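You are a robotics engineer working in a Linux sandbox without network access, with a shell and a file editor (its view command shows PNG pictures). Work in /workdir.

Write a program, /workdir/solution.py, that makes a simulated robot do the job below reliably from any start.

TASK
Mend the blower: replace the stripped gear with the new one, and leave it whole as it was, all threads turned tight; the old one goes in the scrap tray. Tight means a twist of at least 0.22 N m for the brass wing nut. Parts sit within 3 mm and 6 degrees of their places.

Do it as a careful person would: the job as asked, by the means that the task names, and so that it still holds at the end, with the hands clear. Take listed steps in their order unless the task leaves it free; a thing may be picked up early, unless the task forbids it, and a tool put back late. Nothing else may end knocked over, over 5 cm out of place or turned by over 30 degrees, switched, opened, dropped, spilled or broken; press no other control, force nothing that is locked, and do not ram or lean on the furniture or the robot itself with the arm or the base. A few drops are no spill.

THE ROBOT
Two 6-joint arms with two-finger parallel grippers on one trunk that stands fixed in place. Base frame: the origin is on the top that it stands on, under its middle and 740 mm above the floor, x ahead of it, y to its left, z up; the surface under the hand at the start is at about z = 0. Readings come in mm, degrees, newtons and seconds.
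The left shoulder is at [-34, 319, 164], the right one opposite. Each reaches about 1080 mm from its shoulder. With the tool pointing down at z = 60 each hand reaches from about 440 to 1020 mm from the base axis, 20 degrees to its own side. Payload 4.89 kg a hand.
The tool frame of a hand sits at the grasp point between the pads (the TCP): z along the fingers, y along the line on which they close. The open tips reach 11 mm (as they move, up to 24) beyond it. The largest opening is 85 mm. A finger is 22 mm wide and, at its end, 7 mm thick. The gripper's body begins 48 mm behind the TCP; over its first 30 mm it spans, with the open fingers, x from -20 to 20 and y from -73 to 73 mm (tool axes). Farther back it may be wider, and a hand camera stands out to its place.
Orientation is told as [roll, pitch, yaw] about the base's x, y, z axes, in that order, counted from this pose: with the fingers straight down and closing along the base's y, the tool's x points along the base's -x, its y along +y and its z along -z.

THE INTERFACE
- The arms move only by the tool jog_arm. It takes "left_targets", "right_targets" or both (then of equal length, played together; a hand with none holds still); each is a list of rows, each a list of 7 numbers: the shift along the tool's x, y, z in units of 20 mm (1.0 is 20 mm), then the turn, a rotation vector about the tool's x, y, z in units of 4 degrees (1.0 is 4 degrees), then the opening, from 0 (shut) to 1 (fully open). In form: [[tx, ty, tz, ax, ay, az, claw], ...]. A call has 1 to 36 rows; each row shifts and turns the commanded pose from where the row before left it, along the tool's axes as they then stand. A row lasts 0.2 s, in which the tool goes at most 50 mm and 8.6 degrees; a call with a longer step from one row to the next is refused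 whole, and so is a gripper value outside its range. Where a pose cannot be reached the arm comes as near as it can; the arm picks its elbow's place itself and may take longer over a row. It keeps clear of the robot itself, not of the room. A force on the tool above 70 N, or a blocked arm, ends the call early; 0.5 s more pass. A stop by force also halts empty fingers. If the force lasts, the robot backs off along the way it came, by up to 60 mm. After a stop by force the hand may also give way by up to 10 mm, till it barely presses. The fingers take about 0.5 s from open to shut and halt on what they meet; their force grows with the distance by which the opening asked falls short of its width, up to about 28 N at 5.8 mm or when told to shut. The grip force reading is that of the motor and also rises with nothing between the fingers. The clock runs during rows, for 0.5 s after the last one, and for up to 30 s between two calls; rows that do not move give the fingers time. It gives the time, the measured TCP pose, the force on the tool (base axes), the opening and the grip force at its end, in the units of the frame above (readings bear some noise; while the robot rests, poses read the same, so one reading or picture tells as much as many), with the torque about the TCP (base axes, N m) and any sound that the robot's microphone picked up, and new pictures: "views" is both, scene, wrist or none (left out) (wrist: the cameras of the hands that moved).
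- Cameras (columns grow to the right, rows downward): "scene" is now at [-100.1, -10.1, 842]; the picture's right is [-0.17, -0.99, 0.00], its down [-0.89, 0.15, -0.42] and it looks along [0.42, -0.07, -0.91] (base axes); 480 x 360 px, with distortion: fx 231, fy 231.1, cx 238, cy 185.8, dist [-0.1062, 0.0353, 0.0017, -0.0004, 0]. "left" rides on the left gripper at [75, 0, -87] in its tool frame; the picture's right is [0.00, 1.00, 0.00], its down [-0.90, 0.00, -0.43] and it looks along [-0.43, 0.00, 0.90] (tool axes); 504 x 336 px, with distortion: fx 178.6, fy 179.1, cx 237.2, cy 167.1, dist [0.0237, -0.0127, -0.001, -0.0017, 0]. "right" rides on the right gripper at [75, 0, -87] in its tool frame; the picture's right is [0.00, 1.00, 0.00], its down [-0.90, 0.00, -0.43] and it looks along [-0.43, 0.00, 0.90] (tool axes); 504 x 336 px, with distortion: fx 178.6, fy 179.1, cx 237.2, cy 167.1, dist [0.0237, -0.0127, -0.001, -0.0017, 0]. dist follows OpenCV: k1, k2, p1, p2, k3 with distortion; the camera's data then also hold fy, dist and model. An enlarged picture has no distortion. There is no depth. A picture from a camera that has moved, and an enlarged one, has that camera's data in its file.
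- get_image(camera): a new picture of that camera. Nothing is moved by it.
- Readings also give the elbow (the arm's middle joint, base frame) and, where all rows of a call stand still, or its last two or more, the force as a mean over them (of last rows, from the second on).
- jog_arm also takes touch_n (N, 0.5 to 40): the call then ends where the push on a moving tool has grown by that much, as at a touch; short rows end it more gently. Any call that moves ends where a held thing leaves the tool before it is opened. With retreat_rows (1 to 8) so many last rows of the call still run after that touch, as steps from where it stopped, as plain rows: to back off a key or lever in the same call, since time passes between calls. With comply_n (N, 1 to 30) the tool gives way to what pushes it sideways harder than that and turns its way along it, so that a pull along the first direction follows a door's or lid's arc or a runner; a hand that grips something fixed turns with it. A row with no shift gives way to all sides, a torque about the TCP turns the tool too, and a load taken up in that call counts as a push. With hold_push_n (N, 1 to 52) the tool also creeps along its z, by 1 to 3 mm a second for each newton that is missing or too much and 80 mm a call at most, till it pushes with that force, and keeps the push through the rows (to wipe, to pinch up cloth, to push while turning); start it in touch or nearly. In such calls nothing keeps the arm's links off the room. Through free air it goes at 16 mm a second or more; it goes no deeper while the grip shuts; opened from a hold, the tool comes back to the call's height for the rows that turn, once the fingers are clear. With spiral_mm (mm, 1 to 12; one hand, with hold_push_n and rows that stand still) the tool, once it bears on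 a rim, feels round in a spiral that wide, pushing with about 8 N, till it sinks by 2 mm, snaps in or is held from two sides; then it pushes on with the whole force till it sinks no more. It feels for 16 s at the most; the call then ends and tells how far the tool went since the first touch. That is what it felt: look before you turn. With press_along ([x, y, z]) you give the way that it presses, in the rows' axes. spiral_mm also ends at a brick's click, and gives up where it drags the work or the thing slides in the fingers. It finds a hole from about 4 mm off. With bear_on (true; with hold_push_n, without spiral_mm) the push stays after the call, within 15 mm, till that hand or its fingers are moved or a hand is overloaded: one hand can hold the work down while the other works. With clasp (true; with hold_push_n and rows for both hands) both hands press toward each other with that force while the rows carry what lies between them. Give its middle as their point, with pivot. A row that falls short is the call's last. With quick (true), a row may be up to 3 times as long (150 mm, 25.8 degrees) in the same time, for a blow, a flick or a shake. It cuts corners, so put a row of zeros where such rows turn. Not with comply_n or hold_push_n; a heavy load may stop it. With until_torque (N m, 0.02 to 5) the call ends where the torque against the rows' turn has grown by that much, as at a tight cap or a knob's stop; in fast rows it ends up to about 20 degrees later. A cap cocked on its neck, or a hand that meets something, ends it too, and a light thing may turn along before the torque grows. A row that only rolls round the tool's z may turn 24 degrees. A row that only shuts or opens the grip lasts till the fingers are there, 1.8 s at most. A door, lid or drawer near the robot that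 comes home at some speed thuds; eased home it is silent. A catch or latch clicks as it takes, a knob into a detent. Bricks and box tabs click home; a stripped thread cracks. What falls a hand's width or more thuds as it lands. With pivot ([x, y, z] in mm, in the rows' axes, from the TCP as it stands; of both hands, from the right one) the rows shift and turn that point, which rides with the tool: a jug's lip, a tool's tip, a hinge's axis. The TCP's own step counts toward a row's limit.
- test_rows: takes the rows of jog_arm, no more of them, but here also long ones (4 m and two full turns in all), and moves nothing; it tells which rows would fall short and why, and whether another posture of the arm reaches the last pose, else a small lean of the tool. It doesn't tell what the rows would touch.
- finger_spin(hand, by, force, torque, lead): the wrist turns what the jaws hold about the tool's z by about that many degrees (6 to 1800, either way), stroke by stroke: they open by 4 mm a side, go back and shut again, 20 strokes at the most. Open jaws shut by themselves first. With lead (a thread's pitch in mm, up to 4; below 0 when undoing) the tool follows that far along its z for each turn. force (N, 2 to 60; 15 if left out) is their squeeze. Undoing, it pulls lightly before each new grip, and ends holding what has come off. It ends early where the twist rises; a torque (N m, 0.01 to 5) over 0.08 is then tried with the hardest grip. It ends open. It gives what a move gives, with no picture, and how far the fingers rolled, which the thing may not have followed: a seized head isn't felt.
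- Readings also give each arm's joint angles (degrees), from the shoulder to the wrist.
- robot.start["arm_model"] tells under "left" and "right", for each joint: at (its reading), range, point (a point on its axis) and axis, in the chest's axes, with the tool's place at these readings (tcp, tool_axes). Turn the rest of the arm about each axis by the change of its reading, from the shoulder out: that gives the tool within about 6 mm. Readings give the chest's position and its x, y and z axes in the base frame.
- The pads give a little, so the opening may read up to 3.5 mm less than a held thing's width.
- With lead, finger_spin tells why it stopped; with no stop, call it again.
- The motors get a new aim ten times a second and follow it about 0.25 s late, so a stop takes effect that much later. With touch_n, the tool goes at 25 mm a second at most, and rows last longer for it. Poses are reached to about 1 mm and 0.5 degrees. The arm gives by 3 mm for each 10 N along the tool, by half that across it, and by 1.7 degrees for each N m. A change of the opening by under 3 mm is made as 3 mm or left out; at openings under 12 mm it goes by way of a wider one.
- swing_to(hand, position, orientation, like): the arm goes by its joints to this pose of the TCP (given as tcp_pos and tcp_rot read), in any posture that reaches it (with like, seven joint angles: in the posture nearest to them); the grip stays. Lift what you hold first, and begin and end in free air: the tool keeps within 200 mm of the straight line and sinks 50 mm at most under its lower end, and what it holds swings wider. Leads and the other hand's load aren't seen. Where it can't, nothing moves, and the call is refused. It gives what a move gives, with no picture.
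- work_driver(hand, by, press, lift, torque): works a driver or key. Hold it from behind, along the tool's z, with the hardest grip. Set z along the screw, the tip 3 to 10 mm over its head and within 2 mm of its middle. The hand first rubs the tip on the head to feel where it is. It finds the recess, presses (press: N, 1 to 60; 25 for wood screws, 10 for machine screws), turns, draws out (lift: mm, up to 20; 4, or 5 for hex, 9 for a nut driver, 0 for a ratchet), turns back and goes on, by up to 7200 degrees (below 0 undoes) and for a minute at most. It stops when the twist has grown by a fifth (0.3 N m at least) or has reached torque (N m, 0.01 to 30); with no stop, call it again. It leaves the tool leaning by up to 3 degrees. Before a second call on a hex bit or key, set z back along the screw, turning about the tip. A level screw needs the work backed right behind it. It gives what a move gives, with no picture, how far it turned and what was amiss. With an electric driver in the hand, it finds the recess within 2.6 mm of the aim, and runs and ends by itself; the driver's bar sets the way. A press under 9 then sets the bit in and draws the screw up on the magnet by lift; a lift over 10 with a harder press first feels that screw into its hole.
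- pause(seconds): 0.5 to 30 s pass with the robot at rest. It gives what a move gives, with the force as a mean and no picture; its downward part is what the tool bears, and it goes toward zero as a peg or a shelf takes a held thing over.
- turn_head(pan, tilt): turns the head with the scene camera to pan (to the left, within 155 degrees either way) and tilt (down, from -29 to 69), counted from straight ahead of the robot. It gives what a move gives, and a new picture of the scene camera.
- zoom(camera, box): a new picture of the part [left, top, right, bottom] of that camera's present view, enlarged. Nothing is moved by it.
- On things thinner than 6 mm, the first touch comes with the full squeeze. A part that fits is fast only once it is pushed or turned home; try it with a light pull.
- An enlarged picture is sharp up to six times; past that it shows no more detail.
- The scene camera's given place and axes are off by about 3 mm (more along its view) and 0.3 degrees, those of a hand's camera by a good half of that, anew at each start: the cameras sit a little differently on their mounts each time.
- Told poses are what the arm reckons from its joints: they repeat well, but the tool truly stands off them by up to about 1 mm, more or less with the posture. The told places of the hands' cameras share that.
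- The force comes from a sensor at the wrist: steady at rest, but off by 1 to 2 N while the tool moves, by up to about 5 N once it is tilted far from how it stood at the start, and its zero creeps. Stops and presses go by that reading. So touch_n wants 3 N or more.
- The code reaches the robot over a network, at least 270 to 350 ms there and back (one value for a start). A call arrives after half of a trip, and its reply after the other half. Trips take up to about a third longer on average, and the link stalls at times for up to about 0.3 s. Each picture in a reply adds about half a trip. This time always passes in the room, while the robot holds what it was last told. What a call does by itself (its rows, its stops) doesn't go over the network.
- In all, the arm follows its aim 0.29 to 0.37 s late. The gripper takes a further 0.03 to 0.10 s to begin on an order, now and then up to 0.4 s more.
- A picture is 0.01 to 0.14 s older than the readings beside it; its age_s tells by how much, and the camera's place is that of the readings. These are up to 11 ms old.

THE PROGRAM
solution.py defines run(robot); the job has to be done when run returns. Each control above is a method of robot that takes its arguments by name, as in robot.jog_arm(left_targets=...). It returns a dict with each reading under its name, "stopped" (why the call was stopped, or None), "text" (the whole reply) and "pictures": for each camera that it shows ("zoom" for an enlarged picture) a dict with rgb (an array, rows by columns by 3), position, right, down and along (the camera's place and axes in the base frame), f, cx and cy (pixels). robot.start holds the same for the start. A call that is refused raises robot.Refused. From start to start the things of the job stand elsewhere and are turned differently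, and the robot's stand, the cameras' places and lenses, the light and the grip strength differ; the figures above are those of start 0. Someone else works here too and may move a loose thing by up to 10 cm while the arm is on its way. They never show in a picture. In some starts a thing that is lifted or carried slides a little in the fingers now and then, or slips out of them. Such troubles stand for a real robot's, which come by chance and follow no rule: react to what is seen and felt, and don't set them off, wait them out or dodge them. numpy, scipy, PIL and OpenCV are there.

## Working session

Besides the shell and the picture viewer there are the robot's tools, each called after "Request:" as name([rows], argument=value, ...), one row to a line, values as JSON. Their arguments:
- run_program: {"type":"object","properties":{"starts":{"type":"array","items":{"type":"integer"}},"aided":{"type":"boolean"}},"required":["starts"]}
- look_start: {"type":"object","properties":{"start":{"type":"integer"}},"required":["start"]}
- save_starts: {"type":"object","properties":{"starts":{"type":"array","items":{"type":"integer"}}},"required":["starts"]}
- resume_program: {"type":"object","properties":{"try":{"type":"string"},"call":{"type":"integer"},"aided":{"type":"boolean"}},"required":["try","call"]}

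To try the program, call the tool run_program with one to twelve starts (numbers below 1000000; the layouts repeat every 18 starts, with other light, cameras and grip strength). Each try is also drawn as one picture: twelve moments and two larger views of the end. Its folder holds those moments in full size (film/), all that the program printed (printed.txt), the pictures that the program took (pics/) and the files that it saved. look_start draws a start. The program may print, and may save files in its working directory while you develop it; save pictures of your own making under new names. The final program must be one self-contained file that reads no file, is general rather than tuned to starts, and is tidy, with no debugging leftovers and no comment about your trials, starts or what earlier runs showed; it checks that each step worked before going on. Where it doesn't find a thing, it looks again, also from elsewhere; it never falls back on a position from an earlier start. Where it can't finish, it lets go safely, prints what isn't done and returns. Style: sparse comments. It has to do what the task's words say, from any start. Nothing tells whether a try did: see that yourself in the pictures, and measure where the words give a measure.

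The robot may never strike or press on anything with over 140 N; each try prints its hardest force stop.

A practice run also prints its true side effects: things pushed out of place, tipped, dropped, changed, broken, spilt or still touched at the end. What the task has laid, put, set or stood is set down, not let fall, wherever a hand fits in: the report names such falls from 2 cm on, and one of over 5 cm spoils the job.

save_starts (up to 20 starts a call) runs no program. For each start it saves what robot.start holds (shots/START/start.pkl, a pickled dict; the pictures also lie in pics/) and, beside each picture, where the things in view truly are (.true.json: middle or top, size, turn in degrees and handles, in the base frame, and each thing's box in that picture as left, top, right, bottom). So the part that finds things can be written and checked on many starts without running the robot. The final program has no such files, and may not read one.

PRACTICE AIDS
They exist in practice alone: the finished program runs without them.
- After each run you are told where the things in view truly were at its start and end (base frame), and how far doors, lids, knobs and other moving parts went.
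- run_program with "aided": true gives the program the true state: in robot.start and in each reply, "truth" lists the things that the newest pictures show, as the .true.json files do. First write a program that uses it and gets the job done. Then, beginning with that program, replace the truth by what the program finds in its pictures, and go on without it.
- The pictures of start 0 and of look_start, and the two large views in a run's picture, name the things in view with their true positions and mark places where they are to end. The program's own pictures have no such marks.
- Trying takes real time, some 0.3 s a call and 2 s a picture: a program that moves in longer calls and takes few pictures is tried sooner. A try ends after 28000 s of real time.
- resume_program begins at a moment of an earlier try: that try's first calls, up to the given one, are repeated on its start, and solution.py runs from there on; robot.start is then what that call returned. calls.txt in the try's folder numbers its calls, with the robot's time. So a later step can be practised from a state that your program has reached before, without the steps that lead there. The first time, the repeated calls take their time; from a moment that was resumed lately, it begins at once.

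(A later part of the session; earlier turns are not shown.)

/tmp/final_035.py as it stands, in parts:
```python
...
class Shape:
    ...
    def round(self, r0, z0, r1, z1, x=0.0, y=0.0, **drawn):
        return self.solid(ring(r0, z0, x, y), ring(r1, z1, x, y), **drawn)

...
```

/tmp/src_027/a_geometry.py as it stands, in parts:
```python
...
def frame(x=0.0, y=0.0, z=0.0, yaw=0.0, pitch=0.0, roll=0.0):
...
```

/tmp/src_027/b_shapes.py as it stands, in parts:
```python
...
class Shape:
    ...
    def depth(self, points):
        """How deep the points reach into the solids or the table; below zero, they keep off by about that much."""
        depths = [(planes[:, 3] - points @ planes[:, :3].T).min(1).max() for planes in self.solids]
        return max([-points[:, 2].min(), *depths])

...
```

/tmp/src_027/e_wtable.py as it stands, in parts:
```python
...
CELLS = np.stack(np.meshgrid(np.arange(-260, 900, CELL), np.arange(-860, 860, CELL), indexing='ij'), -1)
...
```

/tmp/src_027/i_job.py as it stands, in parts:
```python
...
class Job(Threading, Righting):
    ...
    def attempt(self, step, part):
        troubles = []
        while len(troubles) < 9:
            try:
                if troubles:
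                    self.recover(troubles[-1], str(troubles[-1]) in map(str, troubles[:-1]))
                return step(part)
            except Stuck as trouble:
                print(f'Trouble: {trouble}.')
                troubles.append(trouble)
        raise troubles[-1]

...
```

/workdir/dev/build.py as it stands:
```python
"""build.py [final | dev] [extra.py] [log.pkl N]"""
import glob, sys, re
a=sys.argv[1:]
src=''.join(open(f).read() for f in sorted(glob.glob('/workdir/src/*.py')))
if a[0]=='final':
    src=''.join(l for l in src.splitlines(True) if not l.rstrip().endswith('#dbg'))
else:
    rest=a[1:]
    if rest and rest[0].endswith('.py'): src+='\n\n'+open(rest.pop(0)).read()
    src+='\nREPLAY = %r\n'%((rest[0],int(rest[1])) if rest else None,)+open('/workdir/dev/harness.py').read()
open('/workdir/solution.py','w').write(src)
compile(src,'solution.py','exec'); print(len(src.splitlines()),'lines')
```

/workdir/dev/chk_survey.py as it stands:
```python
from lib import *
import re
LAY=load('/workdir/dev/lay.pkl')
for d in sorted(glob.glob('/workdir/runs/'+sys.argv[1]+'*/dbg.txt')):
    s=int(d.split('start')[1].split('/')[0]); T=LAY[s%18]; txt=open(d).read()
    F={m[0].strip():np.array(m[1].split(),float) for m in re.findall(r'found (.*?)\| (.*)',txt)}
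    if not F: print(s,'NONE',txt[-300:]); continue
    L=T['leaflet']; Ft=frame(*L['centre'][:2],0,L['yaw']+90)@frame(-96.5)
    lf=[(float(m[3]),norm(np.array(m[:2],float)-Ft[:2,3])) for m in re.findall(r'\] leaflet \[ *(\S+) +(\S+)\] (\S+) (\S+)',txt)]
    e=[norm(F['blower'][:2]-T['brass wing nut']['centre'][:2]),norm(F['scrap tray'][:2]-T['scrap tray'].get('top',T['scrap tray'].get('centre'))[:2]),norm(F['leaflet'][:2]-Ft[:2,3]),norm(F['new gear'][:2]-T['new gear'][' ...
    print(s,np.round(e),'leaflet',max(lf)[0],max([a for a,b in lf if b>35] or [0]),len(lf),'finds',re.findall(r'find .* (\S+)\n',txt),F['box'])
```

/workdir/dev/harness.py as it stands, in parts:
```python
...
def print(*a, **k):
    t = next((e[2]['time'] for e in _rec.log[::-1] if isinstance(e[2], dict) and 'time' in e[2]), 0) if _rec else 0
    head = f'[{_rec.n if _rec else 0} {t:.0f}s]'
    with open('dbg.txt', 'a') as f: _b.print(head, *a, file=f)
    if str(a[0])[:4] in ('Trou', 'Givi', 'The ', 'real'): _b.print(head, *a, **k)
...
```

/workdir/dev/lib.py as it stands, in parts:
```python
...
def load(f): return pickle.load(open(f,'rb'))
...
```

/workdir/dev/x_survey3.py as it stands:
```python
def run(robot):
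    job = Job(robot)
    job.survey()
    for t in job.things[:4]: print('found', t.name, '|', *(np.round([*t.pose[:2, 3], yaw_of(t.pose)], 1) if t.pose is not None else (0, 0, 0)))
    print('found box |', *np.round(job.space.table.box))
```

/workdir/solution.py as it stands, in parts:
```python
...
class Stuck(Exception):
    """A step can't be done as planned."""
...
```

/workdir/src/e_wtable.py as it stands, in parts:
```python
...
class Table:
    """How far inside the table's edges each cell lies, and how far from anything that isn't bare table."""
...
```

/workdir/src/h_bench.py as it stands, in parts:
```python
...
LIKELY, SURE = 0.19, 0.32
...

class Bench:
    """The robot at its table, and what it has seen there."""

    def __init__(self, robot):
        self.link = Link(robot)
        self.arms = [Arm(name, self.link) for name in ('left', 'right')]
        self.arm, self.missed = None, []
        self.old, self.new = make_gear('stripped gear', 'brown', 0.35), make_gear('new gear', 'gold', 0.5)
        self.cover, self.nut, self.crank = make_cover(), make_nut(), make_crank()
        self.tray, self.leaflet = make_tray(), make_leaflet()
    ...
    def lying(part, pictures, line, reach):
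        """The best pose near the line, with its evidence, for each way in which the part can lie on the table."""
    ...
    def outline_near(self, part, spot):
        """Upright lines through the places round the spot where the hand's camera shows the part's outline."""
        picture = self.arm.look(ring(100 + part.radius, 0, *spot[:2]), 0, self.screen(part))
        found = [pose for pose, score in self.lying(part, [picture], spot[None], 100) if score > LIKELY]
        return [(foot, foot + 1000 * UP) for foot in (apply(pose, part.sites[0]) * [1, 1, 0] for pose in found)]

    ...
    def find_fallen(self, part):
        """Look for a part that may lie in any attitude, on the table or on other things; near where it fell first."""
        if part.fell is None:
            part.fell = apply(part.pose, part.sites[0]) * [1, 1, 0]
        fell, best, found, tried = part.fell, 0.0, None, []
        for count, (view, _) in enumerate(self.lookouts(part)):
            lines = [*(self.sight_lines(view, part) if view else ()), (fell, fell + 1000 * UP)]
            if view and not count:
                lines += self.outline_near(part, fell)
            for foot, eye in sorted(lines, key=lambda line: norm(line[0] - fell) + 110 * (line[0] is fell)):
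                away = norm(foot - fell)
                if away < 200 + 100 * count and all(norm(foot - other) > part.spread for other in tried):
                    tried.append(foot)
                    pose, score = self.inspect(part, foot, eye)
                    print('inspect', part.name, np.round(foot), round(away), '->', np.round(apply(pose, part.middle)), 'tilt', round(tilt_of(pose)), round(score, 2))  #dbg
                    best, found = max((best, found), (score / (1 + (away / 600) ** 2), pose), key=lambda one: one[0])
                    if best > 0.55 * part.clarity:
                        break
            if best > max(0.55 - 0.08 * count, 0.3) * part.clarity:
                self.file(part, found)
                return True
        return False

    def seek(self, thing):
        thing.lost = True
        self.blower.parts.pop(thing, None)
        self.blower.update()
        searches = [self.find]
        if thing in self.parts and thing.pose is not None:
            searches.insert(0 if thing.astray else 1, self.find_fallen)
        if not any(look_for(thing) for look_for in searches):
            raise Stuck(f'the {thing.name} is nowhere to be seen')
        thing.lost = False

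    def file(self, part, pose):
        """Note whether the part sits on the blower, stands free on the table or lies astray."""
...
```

View /workdir/runs/036_start329/film.png

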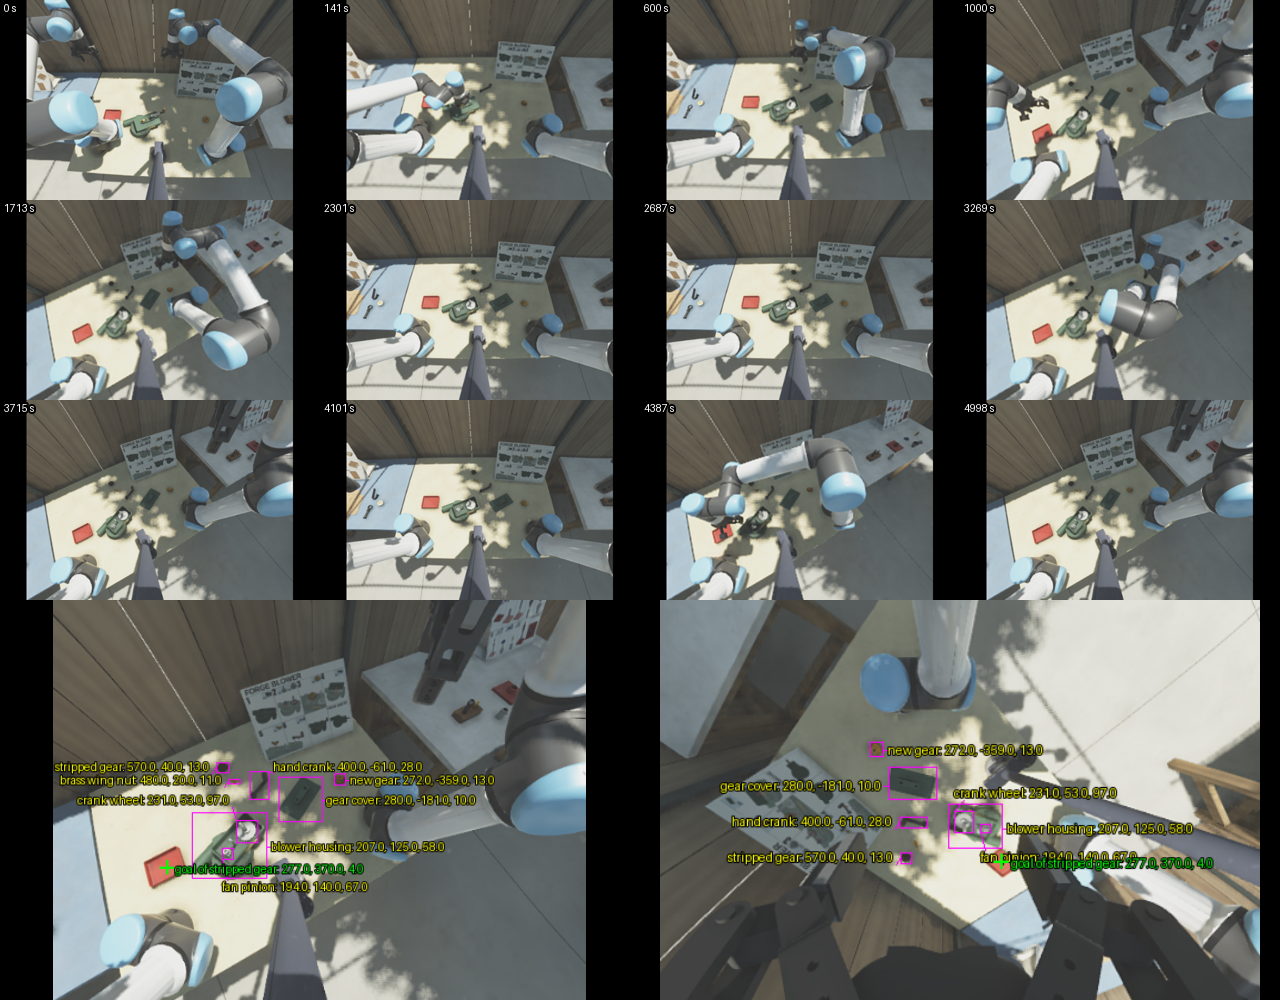

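```bash
cd /workdir; python - <<'E'
import re
p='src/h_bench.py'; s=open(p).read()
s=s.replace("""        found = [pose for pose, score in self.lying(part, [picture], spot[None], 100) if score > LIKELY]
""","""        found = [pose for pose, score in self.lying(part, [picture], spot[None], 100) if score > 0.3 * part.clarity]
""")
old="""            if best > max(0.55 - 0.08 * count, 0.3) * part.clarity:
                self.file(part, found)
                return True
        return False
"""
new="""            if best > max(0.55 - 0.08 * count, 0.3) * part.clarity or len(tried) > 14:
                break
        if best > 0.3 * part.clarity:
            self.file(part, found)
            return True
        return False
"""
assert old in s; s=s.replace(old,new)
old="""            raise Stuck(f'the {thing.name} is nowhere to be seen')"""
new="""            raise Missing(f'the {thing.name} is nowhere to be seen')"""
assert old in s; s=s.replace(old,new)
old='''class Bench:
'''
new='''class Missing(Stuck):
    """A thing was looked for everywhere in vain."""


class Bench:
'''
assert old in s; s=s.replace(old,new)
open(p,'w').write(s)
p='src/i_job.py'; s=open(p).read()
old="""        while len(troubles) < 9:
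"""
new="""        while len(troubles) < 9 and sum(isinstance(trouble, Missing) for trouble in troubles) < 3:
"""
assert old in s; s=s.replace(old,new)
open(p,'w').write(s)
E
python dev/build.py final; python dev/lint.py; grep -n "^    class\|^class Missing" -B3 -A3 solution.py | head -20; cat dev/fuzz.py | head -60
```

```text
2074 lines
unused import minimize
longest line 122 over 125: 0
["print(f'Trouble: {trouble}.')", "print('The blower is mended.')", 'print(f\'Giving up, as {trouble}. Not done: {", ".join(step[0] for step in steps)}.\')', "print(f'The hands are not parked, as {trouble}.')"]
1115-        self.thing = thing
1116-
1117-
1118:class Missing(Stuck):
1119-    """A thing was looked for everywhere in vain."""
1120-
1121-
from lib import *
import io,contextlib,copy,traceback
from multiprocessing import Pool
LAY=load('lay.pkl'); TB=load('tables.pkl')
class Fake:
    Refused=KeyboardInterrupt
    def __init__(s,i): s.start=TB[i]['start']; s.r=copy.deepcopy(TB[i]['readings']); s.rows=0
    def test_rows(s,**k): return {'text':'ok'}
    def jog_arm(s,**k):
        for arm in s.job.arms:
            rows=k.get(arm.name+'_targets')
            if rows:
                T=arm.at
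                for r in rows: T=nudged(T,np.array(r[:6])*[20,20,20,4,4,4]); s.rows+=1
                s.r=dict(s.r); s.r[arm.name+'_tcp_pos']=T[:3,3]; s.r[arm.name+'_tcp_rot']=Rotation.from_matrix((T@FLIP)[:3,:3]).as_euler('ZYX',degrees=True)[::-1]
                s.r[arm.name+'_finger_gap']=rows[-1][6]*85 or s.width; s.r[arm.name+'_joint angles']=[arm.polar(T)[0]]
        return dict(s.r,stopped=None)
class Sim(Job):
    def sight(s,thing,reach=0):
        if thing in s.true: 
            if norm(step_between(thing.pose,s.true[thing])[:3])>25: raise Gone(thing)
            s.place(thing,s.true.pop(thing))
    def seek(s,thing):
        s.hover(apply(thing.pose,thing.middle)[:2],290); thing.lost=thing.astray=False
        if thing in s.true: s.place(thing,s.true.pop(thing))
    def sight_held(s): pass
    def sight_on_blower(s,part,turned=0): return s.blower.parts[part]
    def calibrate(s,thing):
        arm=s.arm; top=max(thing.shape.corners[:,2].max(),60); arm.opening=85; n=0
        for roll,above in ((-100,45),(0,95),(100,45)):
            pose=s.space.vantage(arm,apply(thing.pose,thing.shape.corners.mean(0)),top+above,roll)
            if pose is not None and s.space.go(arm,pose): s.sight(thing); n+=1
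        if n<3: print('NOTE calib views',n,thing.name,arm.name)
        arm.calibrated=n>1
    def lower(s,goal,gently=20,beyond=8): s.arm.creep(goal[2,3]-s.arm.at[2,3],6); return 0.0
    def unscrew(s): s.arm.creep(8,6)
    def run_down(s): s.arm.creep(-8,6); return True
    def tighten(s): pass
    def pinch_up(s,part):
        print('NOTE pinch',part.name)
        c=s.choose_pinch(part); s.link.robot.width=c[2]; s.choose_pinch=lambda p:c
        try: super().pinch_up(part)
        finally: del s.choose_pinch
    def meddle(s,thing):
        if s.rng.random()<s.rate and thing not in s.blower.parts and thing is not s.blower and thing not in s.true:
            for _ in range(50):
                a=s.rng.uniform(0,2*np.pi); d=s.rng.uniform(40,100)
                P=frame(d*np.cos(a),d*np.sin(a))@thing.pose
                if ok(s,thing,P,8): s.true[thing]=P; print('NOTE moved',thing.name,np.round(P[:2,3])); return
    def take_hold(s,part,*a): s.link.robot.width=part.width; s.meddle(part); super().take_hold(part,*a)
    def bring(s,t): s.meddle(t); return super().bring(t)
def ok(J,thing,P,m):
    pts=apply(P,np.vstack([thing.corners,thing.shape.dots(15)])); pts=pts[pts[:,2]<90]; b=np.c_[pts,np.zeros(len(pts))]
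    return (J.space.table.within[cell_of(pts)].min()>20 and J.base[cell_of(pts)].min()>m and all(o.distances(b).min()>m and
        thing_d(thing,P,o)>m for o in J.standing(thing)))
def thing_d(thing,P,o):
    old,thing.pose=thing.pose,P; pts=apply(o.pose,o.corners); d=thing.distances(np.c_[pts,np.zeros(len(pts))]).min(); thing.pose=old; return d
def make(i,seed):
    rng=np.random.default_rng(1000*seed+i); T=LAY[i]; R=Fake(i); J=R.job=Sim(R); J.link.readings=R.r; J.true={}; J.rng=rng; J.rate=0.25*(seed>0)
    for a in J.arms: J.space.note_parked(a)
```

```bash
cd /workdir; sed -i '/^from scipy.optimize import minimize$/d' src/a_geometry.py; python dev/build.py final; python dev/lint.py; sed -n 60,120p dev/fuzz.py; cat dev/lib.py; cat dev/mk_tables.py; nproc
```

```text
2073 lines
longest line 122 over 125: 0
["print(f'Trouble: {trouble}.')", "print('The blower is mended.')", 'print(f\'Giving up, as {trouble}. Not done: {", ".join(step[0] for step in steps)}.\')', "print(f'The hands are not parked, as {trouble}.')"]
    for a in J.arms: J.space.note_parked(a)
    t=J.space.table=Table.__new__(Table); t.within=Table.depth(CELLS,TB[i]['box'])
    J.base=np.minimum(np.linalg.norm(CELLS,axis=2)-60,np.min([np.linalg.norm(CELLS-a.base[:2],axis=2)-95 for a in J.arms],0))
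    l=T['leaflet']; J.leaflet.pose=frame(*l['centre'][:2],0,l['yaw']+90)@frame(-96.5)
    tr=T['scrap tray']
    for thing,c,yaw,d,dy in ((J.blower,T['brass wing nut']['centre'],T['brass wing nut']['yaw'],70,35),(J.tray,tr.get('top') or tr['centre'],tr['yaw'],60,20),(J.new,T['new gear']['centre'],T['new gear']['yaw'],80,30)):
        for k in range(300):
            f=(seed>0)*(1+k/100); P=frame(*(np.array(c[:2])+f*rng.uniform(-d,d,2)),0,yaw+f*rng.uniform(-dy,dy))
            if not seed or ok(J,thing,P,25): break
        J.place(thing,P)
    pts=np.c_[CELLS.reshape(-1,2),np.full(CELLS.size//2,10.0),np.zeros(CELLS.size//2)]
    t.bare=np.min([t.within,J.base,*(o.distances(pts).reshape(t.within.shape)-8 for o in (J.leaflet,J.blower,J.tray))],0)
    return J
def one(a):
    J=make(*a); f=io.StringIO(); t0=time.time(); res='ok'
    where=' '.join(f'{x.name[:3]} {np.round(x.pose[:2,3]).astype(int)} {yaw_of(x.pose):.0f}' for x in (J.blower,J.tray,J.new))
    with contextlib.redirect_stdout(f):
        try:
            for n,step,part in J.steps(): J.attempt(step,part)
            n='withdraw'; J.withdraw()
        except Stuck as e: res=f'FAIL {n}: {e}'
        except Exception: res='BUG '+traceback.format_exc()
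    o=f.getvalue(); open(f'/tmp/fz_{a[0]}_{a[1]}.txt','w').write(where+'\n'+o)
    L=o.split('\n')
    notes=[l for l in L if l.startswith(('Trouble','NOTE')) and 'where it was' not in l and 'moved' not in l]
    leans=[l[7:].replace("'",'') for l in L if l.startswith('choose') and (l.endswith('None') or abs(int(l.split(',')[2]))>8)]
    print(a,res,f'{time.time()-t0:.0f}s rows {J.link.robot.rows}',where if res!='ok' else '',list(dict.fromkeys(notes)) or '',list(dict.fromkeys(leans))[:4] or '',flush=True)
if __name__=='__main__':
    jobs=[tuple(map(int,x.split(','))) for x in sys.argv[1:] if ',' in x]+[(i,int(s)) for s in sys.argv[1:] if ',' not in s for i in range(18)]
    with Pool(2) as P: P.map(one,jobs,1)
import glob, pickle, json, sys, time
for _f in sorted(glob.glob('/workdir/src/*.py')): exec(compile(open(_f).read(), _f, 'exec'))
def load(f): return pickle.load(open(f,'rb'))
def truths(i):
    T={}
    for f in glob.glob(f'/workdir/shots/{i}/pics/*.true.json'):
        for t in json.load(open(f))['things']: T[t['name']]=t
    return T
def sheet(ims,cols,out='/tmp/m.png'):
    ims=[i if i.ndim==3 else np.dstack([i]*3) for i in ims]
    h=max(i.shape[0] for i in ims); w=max(i.shape[1] for i in ims)
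    W=np.zeros((h*((len(ims)+cols-1)//cols),w*cols,3),np.uint8)
    for k,i in enumerate(ims): W[h*(k//cols):h*(k//cols)+i.shape[0],w*(k%cols):w*(k%cols)+i.shape[1]]=i
    cv2.imwrite(out,W)
def overlay(p,items,up=1,gamma=0.65):
    im=cv2.resize((255*(p.rgb/max(np.percentile(p.rgb,99.5),1)).clip(0,1)**gamma).astype(np.uint8)[...,::-1],None,fx=up,fy=up,interpolation=cv2.INTER_CUBIC)
    for shape,T in items:
        _,uv,_=p.trace(shape,T,700)
        for u,v in (uv+0.5)*up-0.5: cv2.circle(im,(int(round(u)),int(round(v))),1 if up>1 else 0,(255,0,255),-1)
    return im
def label(im,t):
    im=np.ascontiguousarray(im); cv2.putText(im,t,(4,16),0,0.5,(0,255,255),1); return im
def loadlog(d):
    log=load(d if d.endswith('.pkl') else f'/workdir/runs/{d}/log.pkl')
    for _,_,r in log:
        if isinstance(r,dict):
            for p in (r.get('pictures') or {}).values():
                if 'png' in p: p['rgb']=cv2.imdecode(np.frombuffer(p.pop('png'),np.uint8),1)
    return log
np.set_printoptions(precision=2, suppress=True, linewidth=200)
def sightings(pattern='*'):
    for f in sorted(glob.glob(f'/workdir/dev/h/{pattern}.pkl')):
        recs=load(f)
        for r in recs:
            r['run']=f.split('/')[-1][:-4]; sc=Shape(); sc.solids=r['solids']; r['pic']=Picture(r['data'],r['mount'],sc)
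        yield from recs
def part_named(n): return {'cover':make_cover,'wing nut':make_nut,'crank':make_crank}.get(n,lambda:make_gear(n,'gold' if 'new' in n else 'brown',.5 if 'new' in n else .35))()
def blower_of(r): return Blower({part_named(n):l for n,l in r['parts'].items()})
from lib import *
out={}
for d in sorted(glob.glob('/workdir/runs/01[5679]_*')):
    i=int(d.split('start')[1])%18
    if i in out: continue
    L=loadlog(d+'/log.pkl')
    class R: Refused=Exception; start=L[0][2]
    J=Job(R)
    k=[n for n,e in enumerate(L) if e[0]=='turn_head'][1]
    J.link.readings=L[k][2]
    for a in J.arms: J.space.note_parked(a)
    t=Table(Picture(L[k][2]['pictures']['scene']),np.vstack([*J.space.parked.values(),MAST]))
    st={key:v for key,v in L[0][2].items() if key!='truth'}; rd={key:v for key,v in L[k][2].items() if key not in('pictures','truth')}
    out[i]=dict(box=t.box,start=st,readings=rd); print(i,np.round(t.box),[np.round(a.polar(a.at)) for a in J.arms],[a.base for a in J.arms])
pickle.dump(out,open('tables.pkl','wb'))
2
```

```bash
cd /workdir/dev; python - <<'E'
from lib import *
TB=load('tables.pkl')
for i in TB: print(i,np.round(TB[i]['box']))
E
grep -n "depth" -A6 /tmp/final_035.py | sed -n 1,60p; ls ../runs | head -5; df -h /workdir | tail -1
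```

```text
3 [263. -55. 616. 452. 892.]
8 [324. 343. 487. 868.  44.]
9 [ 334. -111.  457.  606.   17.]
11 [219. -71. 442. 610. 437.]
14 [321.   4. 602. 445. 893.]
15 [375.  42. 457. 609.  13.]
0 [370. -41. 452. 611. -12.]
1 [151.   9. 440. 603. 446.]
2 [369.  57. 607. 457. 900.]
4 [359.  55. 442. 604.  -3.]
5 [316.  -9. 584. 437. 891.]
6 [586.  44. 687. 627.  -6.]
7 [ 223. -101.  610.  448.  895.]
10 [224. -98. 614. 449. 898.]
13 [340.  46. 477. 613.  23.]
16 [356. -46. 608. 441. 879.]
17 [ 75.  81. 437. 601. 451.]
12 [ 320. -111.  625.  457.  888.]
168:            depth = planes[:, 3] + grown - points @ planes[:, :3].T
169-            slope = rays @ planes[:, :3].T
170:            t = depth / np.where(np.abs(slope) < 1e-9, 1e-9, slope)
171-            enter = np.where(slope <= -1e-9, t, 0).max(1)
172-            leave = np.where(slope > -1e-9, t, 1).min(1)
173-            hidden |= np.maximum(enter, 0) < np.minimum(leave, 1)
174-        return hidden
175-
176-    def heights(self, spots):
--
187:    def depth(self, points):
188-        """How deep the points reach into the solids or the table; below zero, they keep off by about that much."""
189:        depths = [(planes[:, 3] - points @ planes[:, :3].T).min(1).max() for planes in self.solids]
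190:        return max([-points[:, 2].min(), *depths])
191-
192-    def dots(self, apart):
193-        """Points along all edges."""
194-        return np.vstack([np.linspace(a, b, int(norm(b - a) / apart) + 1, endpoint=False)
195-                          for a, b in zip(self.edges[:, :3], self.edges[:, 3:6])])
196-
--
774:            box = minimize(lambda b: -np.sum(votes * np.tanh(self.depth(CELLS[::3, ::3], b) / soft)), box).x
775:        self.within = self.depth(CELLS, box)
776-        self.bare = np.minimum(self.within, cv2.distanceTransform(np.uint8(top), cv2.DIST_L2, 5) * CELL)
777-
778-    @staticmethod
779:    def depth(cells, box):
780-        """How far inside the box (middle, half sizes, turn in tenths of a degree) the cells lie."""
781-        return np.min(box[2:4] - np.abs((cells - box[:2]) @ frame(yaw=box[4] / 10)[:2, :2]), axis=-1)
782-
783-    def room(self, balls):
784-        """Beyond the table's edges, things may stand as high as the leaflet."""
785-        aside = self.within[cell_of(balls)] - balls[:, 3] + 20
--
1329:        misfits = [max(0, abs(around.depth(apply(pose, dots))) - 2.5) / 4.5 for pose, _ in found]
1330-        found = [(pose, score * np.exp(-misfit ** 2)) for (pose, score), misfit in zip(found, misfits)]
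1331-        return max(found, key=lambda one: one[1])
1332-
1333-    def inspect(self, part, foot, eye):
1334-        """Look from two sides for the part, lying anyhow along that line. Gives its pose and the evidence."""
1335-        line = foot + np.outer(np.arange(5, 150, max(4.5, part.spread / 5)), (eye - foot) / eye[2])
002_start3
003_start8
004_start8
005_start8
006_start8
/dev/vda        252G  8.3G   73G  11% /
```

```bash
cd /workdir/dev; cp tables.pkl tables_old.pkl; python mk_tables.py 2>&1 | cut -c1-40; python - <<'E'
s=open('fuzz.py').read()
s=s.replace("t.within=Table.depth(CELLS,TB[i]['box'])","bx=TB[i]['box']; t.within=np.min(TABLE_SIZE/2-np.abs((CELLS-bx[:2])@frame(yaw=bx[2]/10)[:2,:2]),axis=-1)")
open('fuzz.py','w').write(s)
E
time timeout 570 python fuzz.py 0 1 2>&1 | cut -c1-260
```

```text
3 [264. -52.   0.] [array([ 44.,  98., 7
8 [324. 104.   0.] [array([ 46., 104., 7
9 [ 324. -100.    0.] [array([ 45.,  99.
11 [222. -66. 460.] [array([ 39., 101., 
14 [324.  -4.   0.] [array([ 35., 100., 
15 [372.  44.   0.] [array([ 45., 102., 
0 [372. -52.   0.] [array([ 39.,  99., 7
1 [136.   5. 440.] [array([ 34., 100., 7
2 [372.  56.   0.] [array([ 44.,  98., 7
4 [370.  47.  20.] [array([ 45., 101., 7
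5 [312.   8.   0.] [array([ 45., 101., 7
6 [382.  48.  20.] [array([ 45., 102., 7
7 [ 228. -100.    0.] [array([ 45., 101.
10 [ 228. -100.    0.] [array([ 44.,  99
13 [324.  56.   0.] [array([ 45., 100., 
16 [360. -52.   0.] [array([ 43.,  99., 
17 [ 69.  74. 440.] [array([ 44.,  98., 
12 [ 312. -100.    0.] [array([ 46., 102
(1, 0) ok 3s rows 1028   
(0, 0) ok 3s rows 962   
(3, 0) ok 4s rows 1017   
(2, 0) ok 5s rows 983   
(4, 0) ok 4s rows 966   
(5, 0) ok 3s rows 956   
(6, 0) ok 3s rows 1056   
(7, 0) ok 4s rows 1120   ['new gear blower None', 'new gear None (left, 340, -22, 156)']
(9, 0) ok 4s rows 1023   
(8, 0) ok 7s rows 919   
(11, 0) ok 3s rows 954   
(10, 0) ok 6s rows 1094   ['new gear blower None', 'new gear None (right, 80, 15, 61)']
(12, 0) ok 3s rows 998   
(13, 0) ok 5s rows 967   
(14, 0) ok 4s rows 992   
(15, 0) ok 3s rows 994   
(16, 0) ok 3s rows 931   
(17, 0) ok 4s rows 949   
(1, 1) ok 4s rows 972   
(0, 1) ok 5s rows 1244  ['NOTE pinch wing nut'] ['wing nut blower None', 'wing nut None None']
(2, 1) ok 7s rows 1297  ['NOTE pinch wing nut'] ['wing nut blower None', 'wing nut None None']
(3, 1) ok 7s rows 1060   ['new gear blower None', 'new gear None (right, 60, 15, 61)']
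(4, 1) ok 5s rows 980   
(5, 1) ok 6s rows 1067   
(6, 1) ok 5s rows 939   
(7, 1) ok 4s rows 1123   ['new gear blower None', 'new gear None (left, 340, -22, 128)']
(8, 1) ok 5s rows 984   
(10, 1) ok 8s rows 1217   ['new gear blower None', 'new gear None (right, 20, 15, 80)']
(9, 1) ok 18s rows 1052   
(11, 1) ok 6s rows 1067   
(12, 1) ok 3s rows 976   
(13, 1) ok 5s rows 944   
(14, 1) ok 5s rows 882   
(15, 1) ok 5s rows 947   
(16, 1) ok 4s rows 974   
(17, 1) ok 4s rows 1012   
real	1m38.886s
user	3m7.421s
sys	0m3.406s
```

```bash
cd /workdir/dev; time timeout 570 python fuzz.py 2 3 4 2>&1 | cut -c1-260 | grep -v "ok [0-9]*s rows [0-9]* *$"; cd ..; python dev/build.py dev dev/x_survey3.py
```

```text
(3, 2) ok 9s rows 1373   ['new gear blower None', 'new gear None (right, 100, 15, 75)']
(10, 2) ok 8s rows 1115   ['new gear blower None', 'new gear None (right, 200, -15, 83)']
(7, 2) ok 21s rows 1076  ['NOTE pinch new gear'] ['new gear blower None', 'new gear None None']
(12, 2) ok 7s rows 1314  ['Trouble: the scrap tray is out of reach.'] 
(6, 3) ok 5s rows 1111  ['NOTE pinch wing nut'] ['wing nut blower None', 'wing nut None None']
(9, 3) ok 8s rows 1032  ['Trouble: the scrap tray is out of reach.'] 
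(10, 3) ok 8s rows 1184   ['new gear blower None', 'new gear None (right, 80, 15, 80)']
(14, 3) ok 7s rows 1142  ['Trouble: the scrap tray is out of reach.'] 
(2, 4) ok 17s rows 1543  ['Trouble: the scrap tray is out of reach.'] 
(3, 4) ok 6s rows 1150   ['new gear blower None', 'new gear None (left, 340, -22, 98)']
(4, 4) ok 11s rows 1126  ['NOTE pinch wing nut'] ['wing nut blower None', 'wing nut None None']
(10, 4) ok 6s rows 1096   ['new gear blower None', 'new gear None (right, 60, 15, 111)']
(17, 4) ok 28s rows 1213   ['stripped gear scrap tray None', 'stripped gear scrap tray (left, 220, 15, 65)', 'stripped gear scrap tray (right, 40, -15, 75)']
2160 lines
real	3m30.329s
user	6m20.583s
sys	0m5.242s
```

Request:
run_program(starts=[329,400,401,402,403,404,405,406,407,408,409,410])

```text
start 329: the program ran to its end; ended at 24 s after 13 calls; force stops 0; side effects: none; picture: runs/037_start329/film.png
truly, at the start (base frame, mm): blower housing middle [207.0, 125.0, 58.0], turned -67.0 degrees; new gear middle [272.0, -359.0, 13.0], turned -93.0 degrees; crank wheel middle [231.0, 52.0, 97.0], turned -67.0 degrees; gear cover middle [216.0, 87.0, 92.0], turned -67.0 degrees; hand crank middle [248.0, 13.0, 153.0], turned -67.0 degrees; brass wing nut middle [208.0, 105.0, 113.0], turned -67.0 degrees; scrap tray top [277.0, 370.0, 4.0], turned -90.0 degrees; leaflet middle [575.0, -353.0, 133.0], turned -94.0 degrees; scrap tray middle [277.0, 370.0, 12.0], turned -90.0 degrees
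truly, at the end (base frame, mm): blower housing middle [207.0, 125.0, 58.0], turned -67.0 degrees; new gear middle [272.0, -359.0, 13.0], turned -93.0 degrees; crank wheel middle [231.0, 52.0, 97.0], turned -67.0 degrees; gear cover middle [216.0, 87.0, 92.0], turned -67.0 degrees; hand crank middle [248.0, 13.0, 153.0], turned -67.0 degrees; brass wing nut middle [208.0, 105.0, 113.0], turned -67.0 degrees; scrap tray top [277.0, 370.0, 4.0], turned -90.0 degrees
[13 23s] real 41 cpu 6

start 400: the program ran to its end; ended at 23 s after 13 calls; force stops 0; side effects: none; picture: runs/037_start400/film.png
truly, at the start (base frame, mm): blower housing middle [328.0, 147.0, 58.0], turned -144.0 degrees; new gear middle [214.0, -368.0, 13.0], turned -89.0 degrees; crank wheel middle [263.0, 108.0, 97.0], turned -144.0 degrees; gear cover middle [293.0, 130.0, 92.0], turned -144.0 degrees; hand crank middle [228.0, 83.0, 153.0], turned -144.0 degrees; brass wing nut middle [310.0, 142.0, 113.0], turned -144.0 degrees; scrap tray top [327.0, 420.0, 4.0], turned -90.0 degrees; leaflet middle [645.0, -163.0, 133.0], turned -94.0 degrees; scrap tray middle [327.0, 420.0, 12.0], turned -90.0 degrees
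truly, at the end (base frame, mm): blower housing middle [328.0, 147.0, 58.0], turned -144.0 degrees; new gear middle [214.0, -368.0, 13.0], turned -89.0 degrees; crank wheel middle [263.0, 108.0, 97.0], turned -144.0 degrees; gear cover middle [293.0, 130.0, 92.0], turned -144.0 degrees; hand crank middle [228.0, 83.0, 153.0], turned -144.0 degrees; brass wing nut middle [310.0, 142.0, 113.0], turned -144.0 degrees; scrap tray top [327.0, 420.0, 4.0], turned -90.0 degrees
[13 22s] real 42 cpu 6

start 401: the program ran to its end; ended at 24 s after 13 calls; force stops 0; side effects: none; picture: runs/037_start401/film.png
truly, at the start (base frame, mm): blower housing middle [207.0, 125.0, 58.0], turned -67.0 degrees; new gear middle [272.0, -359.0, 13.0], turned -93.0 degrees; gear cover middle [216.0, 87.0, 92.0], turned -67.0 degrees; hand crank middle [248.0, 13.0, 153.0], turned -67.0 degrees; brass wing nut middle [208.0, 105.0, 113.0], turned -67.0 degrees; scrap tray top [277.0, 370.0, 4.0], turned -90.0 degrees; scrap tray middle [277.0, 370.0, 12.0], turned -90.0 degrees; leaflet middle [575.0, -353.0, 133.0], turned -94.0 degrees
truly, at the end (base frame, mm): blower housing middle [207.0, 125.0, 58.0], turned -67.0 degrees; new gear middle [272.0, -359.0, 13.0], turned -93.0 degrees; gear cover middle [216.0, 87.0, 92.0], turned -67.0 degrees; hand crank middle [248.0, 13.0, 153.0], turned -67.0 degrees; brass wing nut middle [208.0, 105.0, 113.0], turned -67.0 degrees; scrap tray top [277.0, 370.0, 4.0], turned -90.0 degrees
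[13 22s] real 41 cpu 7

start 402: the program ran to its end; ended at 22 s after 13 calls; force stops 0; side effects: none; picture: runs/037_start402/film.png
truly, at the start (base frame, mm): blower housing middle [483.0, 159.0, 58.0], turned -150.0 degrees; new gear middle [166.0, -286.0, 13.0], turned -100.0 degrees; crank wheel middle [414.0, 127.0, 97.0], turned -150.0 degrees; gear cover middle [447.0, 146.0, 92.0], turned -150.0 degrees; hand crank middle [377.0, 106.0, 153.0], turned -150.0 degrees; brass wing nut middle [464.0, 155.0, 113.0], turned -150.0 degrees; scrap tray top [327.0, 420.0, 4.0], turned -90.0 degrees; leaflet middle [630.0, -259.0, 133.0], turned -92.0 degrees; scrap tray middle [327.0, 420.0, 12.0], turned -90.0 degrees
truly, at the end (base frame, mm): blower housing middle [483.0, 159.0, 58.0], turned -150.0 degrees; new gear middle [166.0, -286.0, 13.0], turned -100.0 degrees; crank wheel middle [414.0, 127.0, 97.0], turned -150.0 degrees; gear cover middle [447.0, 146.0, 92.0], turned -150.0 degrees; hand crank middle [377.0, 106.0, 153.0], turned -150.0 degrees; brass wing nut middle [464.0, 155.0, 113.0], turned -150.0 degrees; scrap tray top [327.0, 420.0, 4.0], turned -90.0 degrees
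[13 22s] real 42 cpu 6

start 403: the program ran to its end; ended at 20 s after 11 calls; force stops 0; side effects: none; picture: runs/037_start403/film.png
truly, at the start (base frame, mm): blower housing middle [197.0, -184.0, 58.0], turned -77.0 degrees; new gear middle [265.0, -528.0, 13.0], turned -92.0 degrees; crank wheel middle [207.0, -259.0, 97.0], turned -77.0 degrees; gear cover middle [199.0, -222.0, 92.0], turned -77.0 degrees; hand crank middle [217.0, -301.0, 153.0], turned -77.0 degrees; brass wing nut middle [194.0, -203.0, 113.0], turned -77.0 degrees; scrap tray top [177.0, 270.0, 4.0], turned -90.0 degrees; leaflet middle [500.0, -444.0, 133.0], turned -98.0 degrees
truly, at the end (base frame, mm): blower housing middle [197.0, -184.0, 58.0], turned -77.0 degrees; new gear middle [265.0, -528.0, 13.0], turned -92.0 degrees; gear cover middle [199.0, -222.0, 92.0], turned -77.0 degrees; hand crank middle [217.0, -301.0, 153.0], turned -77.0 degrees; brass wing nut middle [194.0, -203.0, 113.0], turned -77.0 degrees; scrap tray top [177.0, 270.0, 4.0], turned -90.0 degrees
[11 19s] real 38 cpu 6

start 404: the program ran to its end; ended at 23 s after 13 calls; force stops 0; side effects: none; picture: runs/037_start404/film.png
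truly, at the start (base frame, mm): blower housing middle [350.0, 173.0, 58.0], turned -110.0 degrees; new gear middle [360.0, -306.0, 13.0], turned -92.0 degrees; crank wheel middle [317.0, 104.0, 97.0], turned -110.0 degrees; gear cover middle [330.0, 140.0, 92.0], turned -110.0 degrees; hand crank middle [303.0, 64.0, 153.0], turned -110.0 degrees; brass wing nut middle [337.0, 158.0, 113.0], turned -110.0 degrees; scrap tray top [277.0, 470.0, 4.0], turned -90.0 degrees; leaflet middle [632.0, -206.0, 133.0], turned -90.0 degrees; scrap tray middle [277.0, 470.0, 12.0], turned -90.0 degrees
truly, at the end (base frame, mm): blower housing middle [350.0, 173.0, 58.0], turned -110.0 degrees; new gear middle [360.0, -306.0, 13.0], turned -92.0 degrees; crank wheel middle [317.0, 104.0, 97.0], turned -110.0 degrees; gear cover middle [330.0, 140.0, 92.0], turned -110.0 degrees; hand crank middle [303.0, 64.0, 153.0], turned -110.0 degrees; brass wing nut middle [337.0, 158.0, 113.0], turned -110.0 degrees; scrap tray top [277.0, 470.0, 4.0], turned -90.0 degrees
[13 22s] real 32 cpu 7

start 405: the program ran to its end; ended at 21 s after 11 calls; force stops 0; side effects: none; picture: runs/037_start405/film.png
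truly, at the start (base frame, mm): blower housing middle [320.0, -241.0, 58.0], turned -135.0 degrees; new gear middle [202.0, -371.0, 13.0], turned -96.0 degrees; crank wheel middle [262.0, -290.0, 97.0], turned -135.0 degrees; gear cover middle [289.0, -263.0, 92.0], turned -135.0 degrees; hand crank middle [232.0, -321.0, 153.0], turned -135.0 degrees; brass wing nut middle [303.0, -249.0, 113.0], turned -135.0 degrees; scrap tray top [277.0, 270.0, 4.0], turned -90.0 degrees; leaflet middle [607.0, -373.0, 133.0], turned -83.0 degrees
truly, at the end (base frame, mm): blower housing middle [320.0, -241.0, 58.0], turned -135.0 degrees; new gear middle [202.0, -371.0, 13.0], turned -96.0 degrees; crank wheel middle [262.0, -290.0, 97.0], turned -135.0 degrees; gear cover middle [289.0, -263.0, 92.0], turned -135.0 degrees; hand crank middle [232.0, -321.0, 153.0], turned -135.0 degrees; brass wing nut middle [303.0, -249.0, 113.0], turned -135.0 degrees; scrap tray top [277.0, 270.0, 4.0], turned -90.0 degrees
[11 20s] real 43 cpu 6

start 406: the program ran to its end; ended at 23 s after 13 calls; force stops 0; side effects: none; picture: runs/037_start406/film.png
truly, at the start (base frame, mm): blower housing middle [223.0, 28.0, 58.0], turned -87.0 degrees; new gear middle [262.0, -504.0, 13.0], turned -90.0 degrees; gear cover middle [219.0, -11.0, 92.0], turned -87.0 degrees; hand crank middle [223.0, -91.0, 153.0], turned -87.0 degrees; brass wing nut middle [217.0, 9.0, 113.0], turned -87.0 degrees; scrap tray top [177.0, 270.0, 4.0], turned -90.0 degrees; leaflet middle [442.0, -449.0, 133.0], turned -92.0 degrees
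truly, at the end (base frame, mm): blower housing middle [223.0, 28.0, 58.0], turned -87.0 degrees; new gear middle [262.0, -504.0, 13.0], turned -90.0 degrees; gear cover middle [219.0, -11.0, 92.0], turned -87.0 degrees; hand crank middle [223.0, -91.0, 153.0], turned -87.0 degrees; brass wing nut middle [217.0, 9.0, 113.0], turned -87.0 degrees; scrap tray top [177.0, 270.0, 4.0], turned -90.0 degrees
[13 22s] real 41 cpu 7

start 407: the program ran to its end; ended at 25 s after 14 calls; force stops 0; side effects: none; picture: runs/037_start407/film.png
truly, at the start (base frame, mm): blower housing middle [262.0, -263.0, 58.0], turned -107.0 degrees; new gear middle [304.0, -390.0, 13.0], turned -70.0 degrees; crank wheel middle [233.0, -334.0, 97.0], turned -107.0 degrees; gear cover middle [244.0, -298.0, 92.0], turned -107.0 degrees; hand crank middle [221.0, -375.0, 153.0], turned -107.0 degrees; brass wing nut middle [250.0, -279.0, 113.0], turned -107.0 degrees; scrap tray top [204.0, 21.0, 4.0], turned -106.0 degrees; leaflet middle [593.0, -47.0, 133.0], turned -34.0 degrees
truly, at the end (base frame, mm): blower housing middle [262.0, -263.0, 58.0], turned -107.0 degrees; new gear middle [304.0, -390.0, 13.0], turned -70.0 degrees; crank wheel middle [233.0, -334.0, 97.0], turned -107.0 degrees; gear cover middle [244.0, -298.0, 92.0], turned -107.0 degrees; hand crank middle [221.0, -375.0, 153.0], turned -107.0 degrees; brass wing nut middle [250.0, -279.0, 113.0], turned -107.0 degrees; scrap tray top [204.0, 21.0, 4.0], turned -106.0 degrees
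[14 23s] real 37 cpu 7

start 408: the program ran to its end; ended at 21 s after 11 calls; force stops 0; side effects: none; picture: runs/037_start408/film.png
truly, at the start (base frame, mm): blower housing middle [202.0, -135.0, 58.0], turned -55.0 degrees; new gear middle [296.0, -378.0, 13.0], turned -104.0 degrees; crank wheel middle [240.0, -201.0, 97.0], turned -55.0 degrees; gear cover middle [218.0, -170.0, 92.0], turned -55.0 degrees; hand crank middle [265.0, -236.0, 153.0], turned -55.0 degrees; brass wing nut middle [207.0, -154.0, 113.0], turned -55.0 degrees; scrap tray top [277.0, 270.0, 4.0], turned -90.0 degrees; leaflet middle [522.0, -412.0, 133.0], turned -82.0 degrees
truly, at the end (base frame, mm): blower housing middle [202.0, -135.0, 58.0], turned -55.0 degrees; new gear middle [296.0, -378.0, 13.0], turned -104.0 degrees; crank wheel middle [240.0, -201.0, 97.0], turned -55.0 degrees; gear cover middle [218.0, -170.0, 92.0], turned -55.0 degrees; hand crank middle [265.0, -236.0, 153.0], turned -55.0 degrees; brass wing nut middle [207.0, -154.0, 113.0], turned -55.0 degrees; scrap tray top [277.0, 270.0, 4.0], turned -90.0 degrees
[11 20s] real 43 cpu 6

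start 409: the program ran to its end; ended at 24 s after 13 calls; force stops 0; side effects: none; picture: runs/037_start409/film.png
truly, at the start (base frame, mm): blower housing middle [275.0, 140.0, 58.0], turned -118.0 degrees; new gear middle [168.0, -340.0, 13.0], turned -97.0 degrees; gear cover middle [251.0, 110.0, 92.0], turned -118.0 degrees; hand crank middle [213.0, 39.0, 153.0], turned -118.0 degrees; brass wing nut middle [260.0, 127.0, 113.0], turned -118.0 degrees; scrap tray top [277.0, 420.0, 4.0], turned -90.0 degrees; leaflet middle [621.0, -185.0, 133.0], turned -91.0 degrees; scrap tray middle [277.0, 420.0, 12.0], turned -90.0 degrees
truly, at the end (base frame, mm): blower housing middle [275.0, 140.0, 58.0], turned -118.0 degrees; new gear middle [168.0, -340.0, 13.0], turned -97.0 degrees; gear cover middle [251.0, 110.0, 92.0], turned -118.0 degrees; hand crank middle [213.0, 39.0, 153.0], turned -118.0 degrees; brass wing nut middle [260.0, 127.0, 113.0], turned -118.0 degrees; scrap tray top [277.0, 420.0, 4.0], turned -90.0 degrees
[13 23s] real 32 cpu 6

start 410: the program ran to its end; ended at 31 s after 15 calls; force stops 0; side effects: none; picture: runs/037_start410/film.png
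truly, at the start (base frame, mm): blower housing middle [182.0, -194.0, 58.0], turned -36.0 degrees; new gear middle [292.0, -302.0, 13.0], turned -85.0 degrees; crank wheel middle [239.0, -244.0, 97.0], turned -36.0 degrees; gear cover middle [209.0, -222.0, 92.0], turned -36.0 degrees; hand crank middle [274.0, -269.0, 153.0], turned -36.0 degrees; brass wing nut middle [193.0, -210.0, 113.0], turned -36.0 degrees; scrap tray top [277.0, 370.0, 4.0], turned -90.0 degrees; leaflet middle [556.0, -351.0, 133.0], turned -102.0 degrees
truly, at the end (base frame, mm): blower housing middle [182.0, -194.0, 58.0], turned -36.0 degrees; new gear middle [292.0, -302.0, 13.0], turned -85.0 degrees; crank wheel middle [239.0, -244.0, 97.0], turned -36.0 degrees; gear cover middle [209.0, -222.0, 92.0], turned -36.0 degrees; hand crank middle [274.0, -269.0, 153.0], turned -36.0 degrees; brass wing nut middle [193.0, -210.0, 113.0], turned -36.0 degrees; scrap tray top [277.0, 370.0, 4.0], turned -90.0 degrees; leaflet middle [556.0, -351.0, 133.0], turned -102.0 degrees
[15 30s] real 43 cpu 7
```

```bash
cd /workdir/dev; python chk_survey.py 037
```

```text
329 [ 5.  4. 13.  6.] leaflet 0.43 0.2 5 finds ['0.47', '0.62', '0.48'] [324.   8.   0.]
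400 [4. 5. 7. 5.] leaflet 0.37 0.19 5 finds ['0.4', '0.42', '0.46'] [370.  47.  20.]
401 [ 4.  2. 16.  5.] leaflet 0.34 0.14 5 finds ['0.41', '0.73', '0.44'] [312.   8.   0.]
402 [ 6.  5. 15.  4.] leaflet 0.32 0.13 5 finds ['0.44', '0.69', '0.44'] [382.  48.  20.]
403 [ 7.  7. 13.  9.] leaflet 0.34 0.18 5 finds ['0.38', '0.45', '0.41'] [228. -88.   0.]
404 [ 5.  3. 25.  6.] leaflet 0.38 0.19 5 finds ['0.53', '0.76', '0.43'] [324. 104.   0.]
405 [ 6.  6. 16.  6.] leaflet 0.3 0.11 5 finds ['0.46', '0.73', '0.43'] [ 324. -100.    0.]
406 [3. 4. 5. 5.] leaflet 0.31 0.19 5 finds ['0.48', '0.56', '0.43'] [ 216. -100.    0.]
407 [6. 7. 3. 8.] leaflet 0.26 0.18 5 finds ['0.35', '0.42', '0.06', '0.57'] [230. -74. 460.]
408 [ 3. 14.  2.  5.] leaflet 0.33 0.13 5 finds ['0.38', '0.54', '0.48'] [ 312. -100.    0.]
409 [ 2.  1. 18.  4.] leaflet 0.33 0.1 5 finds ['0.44', '0.65', '0.36'] [322.  46.  20.]
410 [ 3.  2. 13.  2.] leaflet 0.37 0.18 5 finds ['0.5', '0.55', '0.0', '0.58'] [324.  -4.   0.]
```

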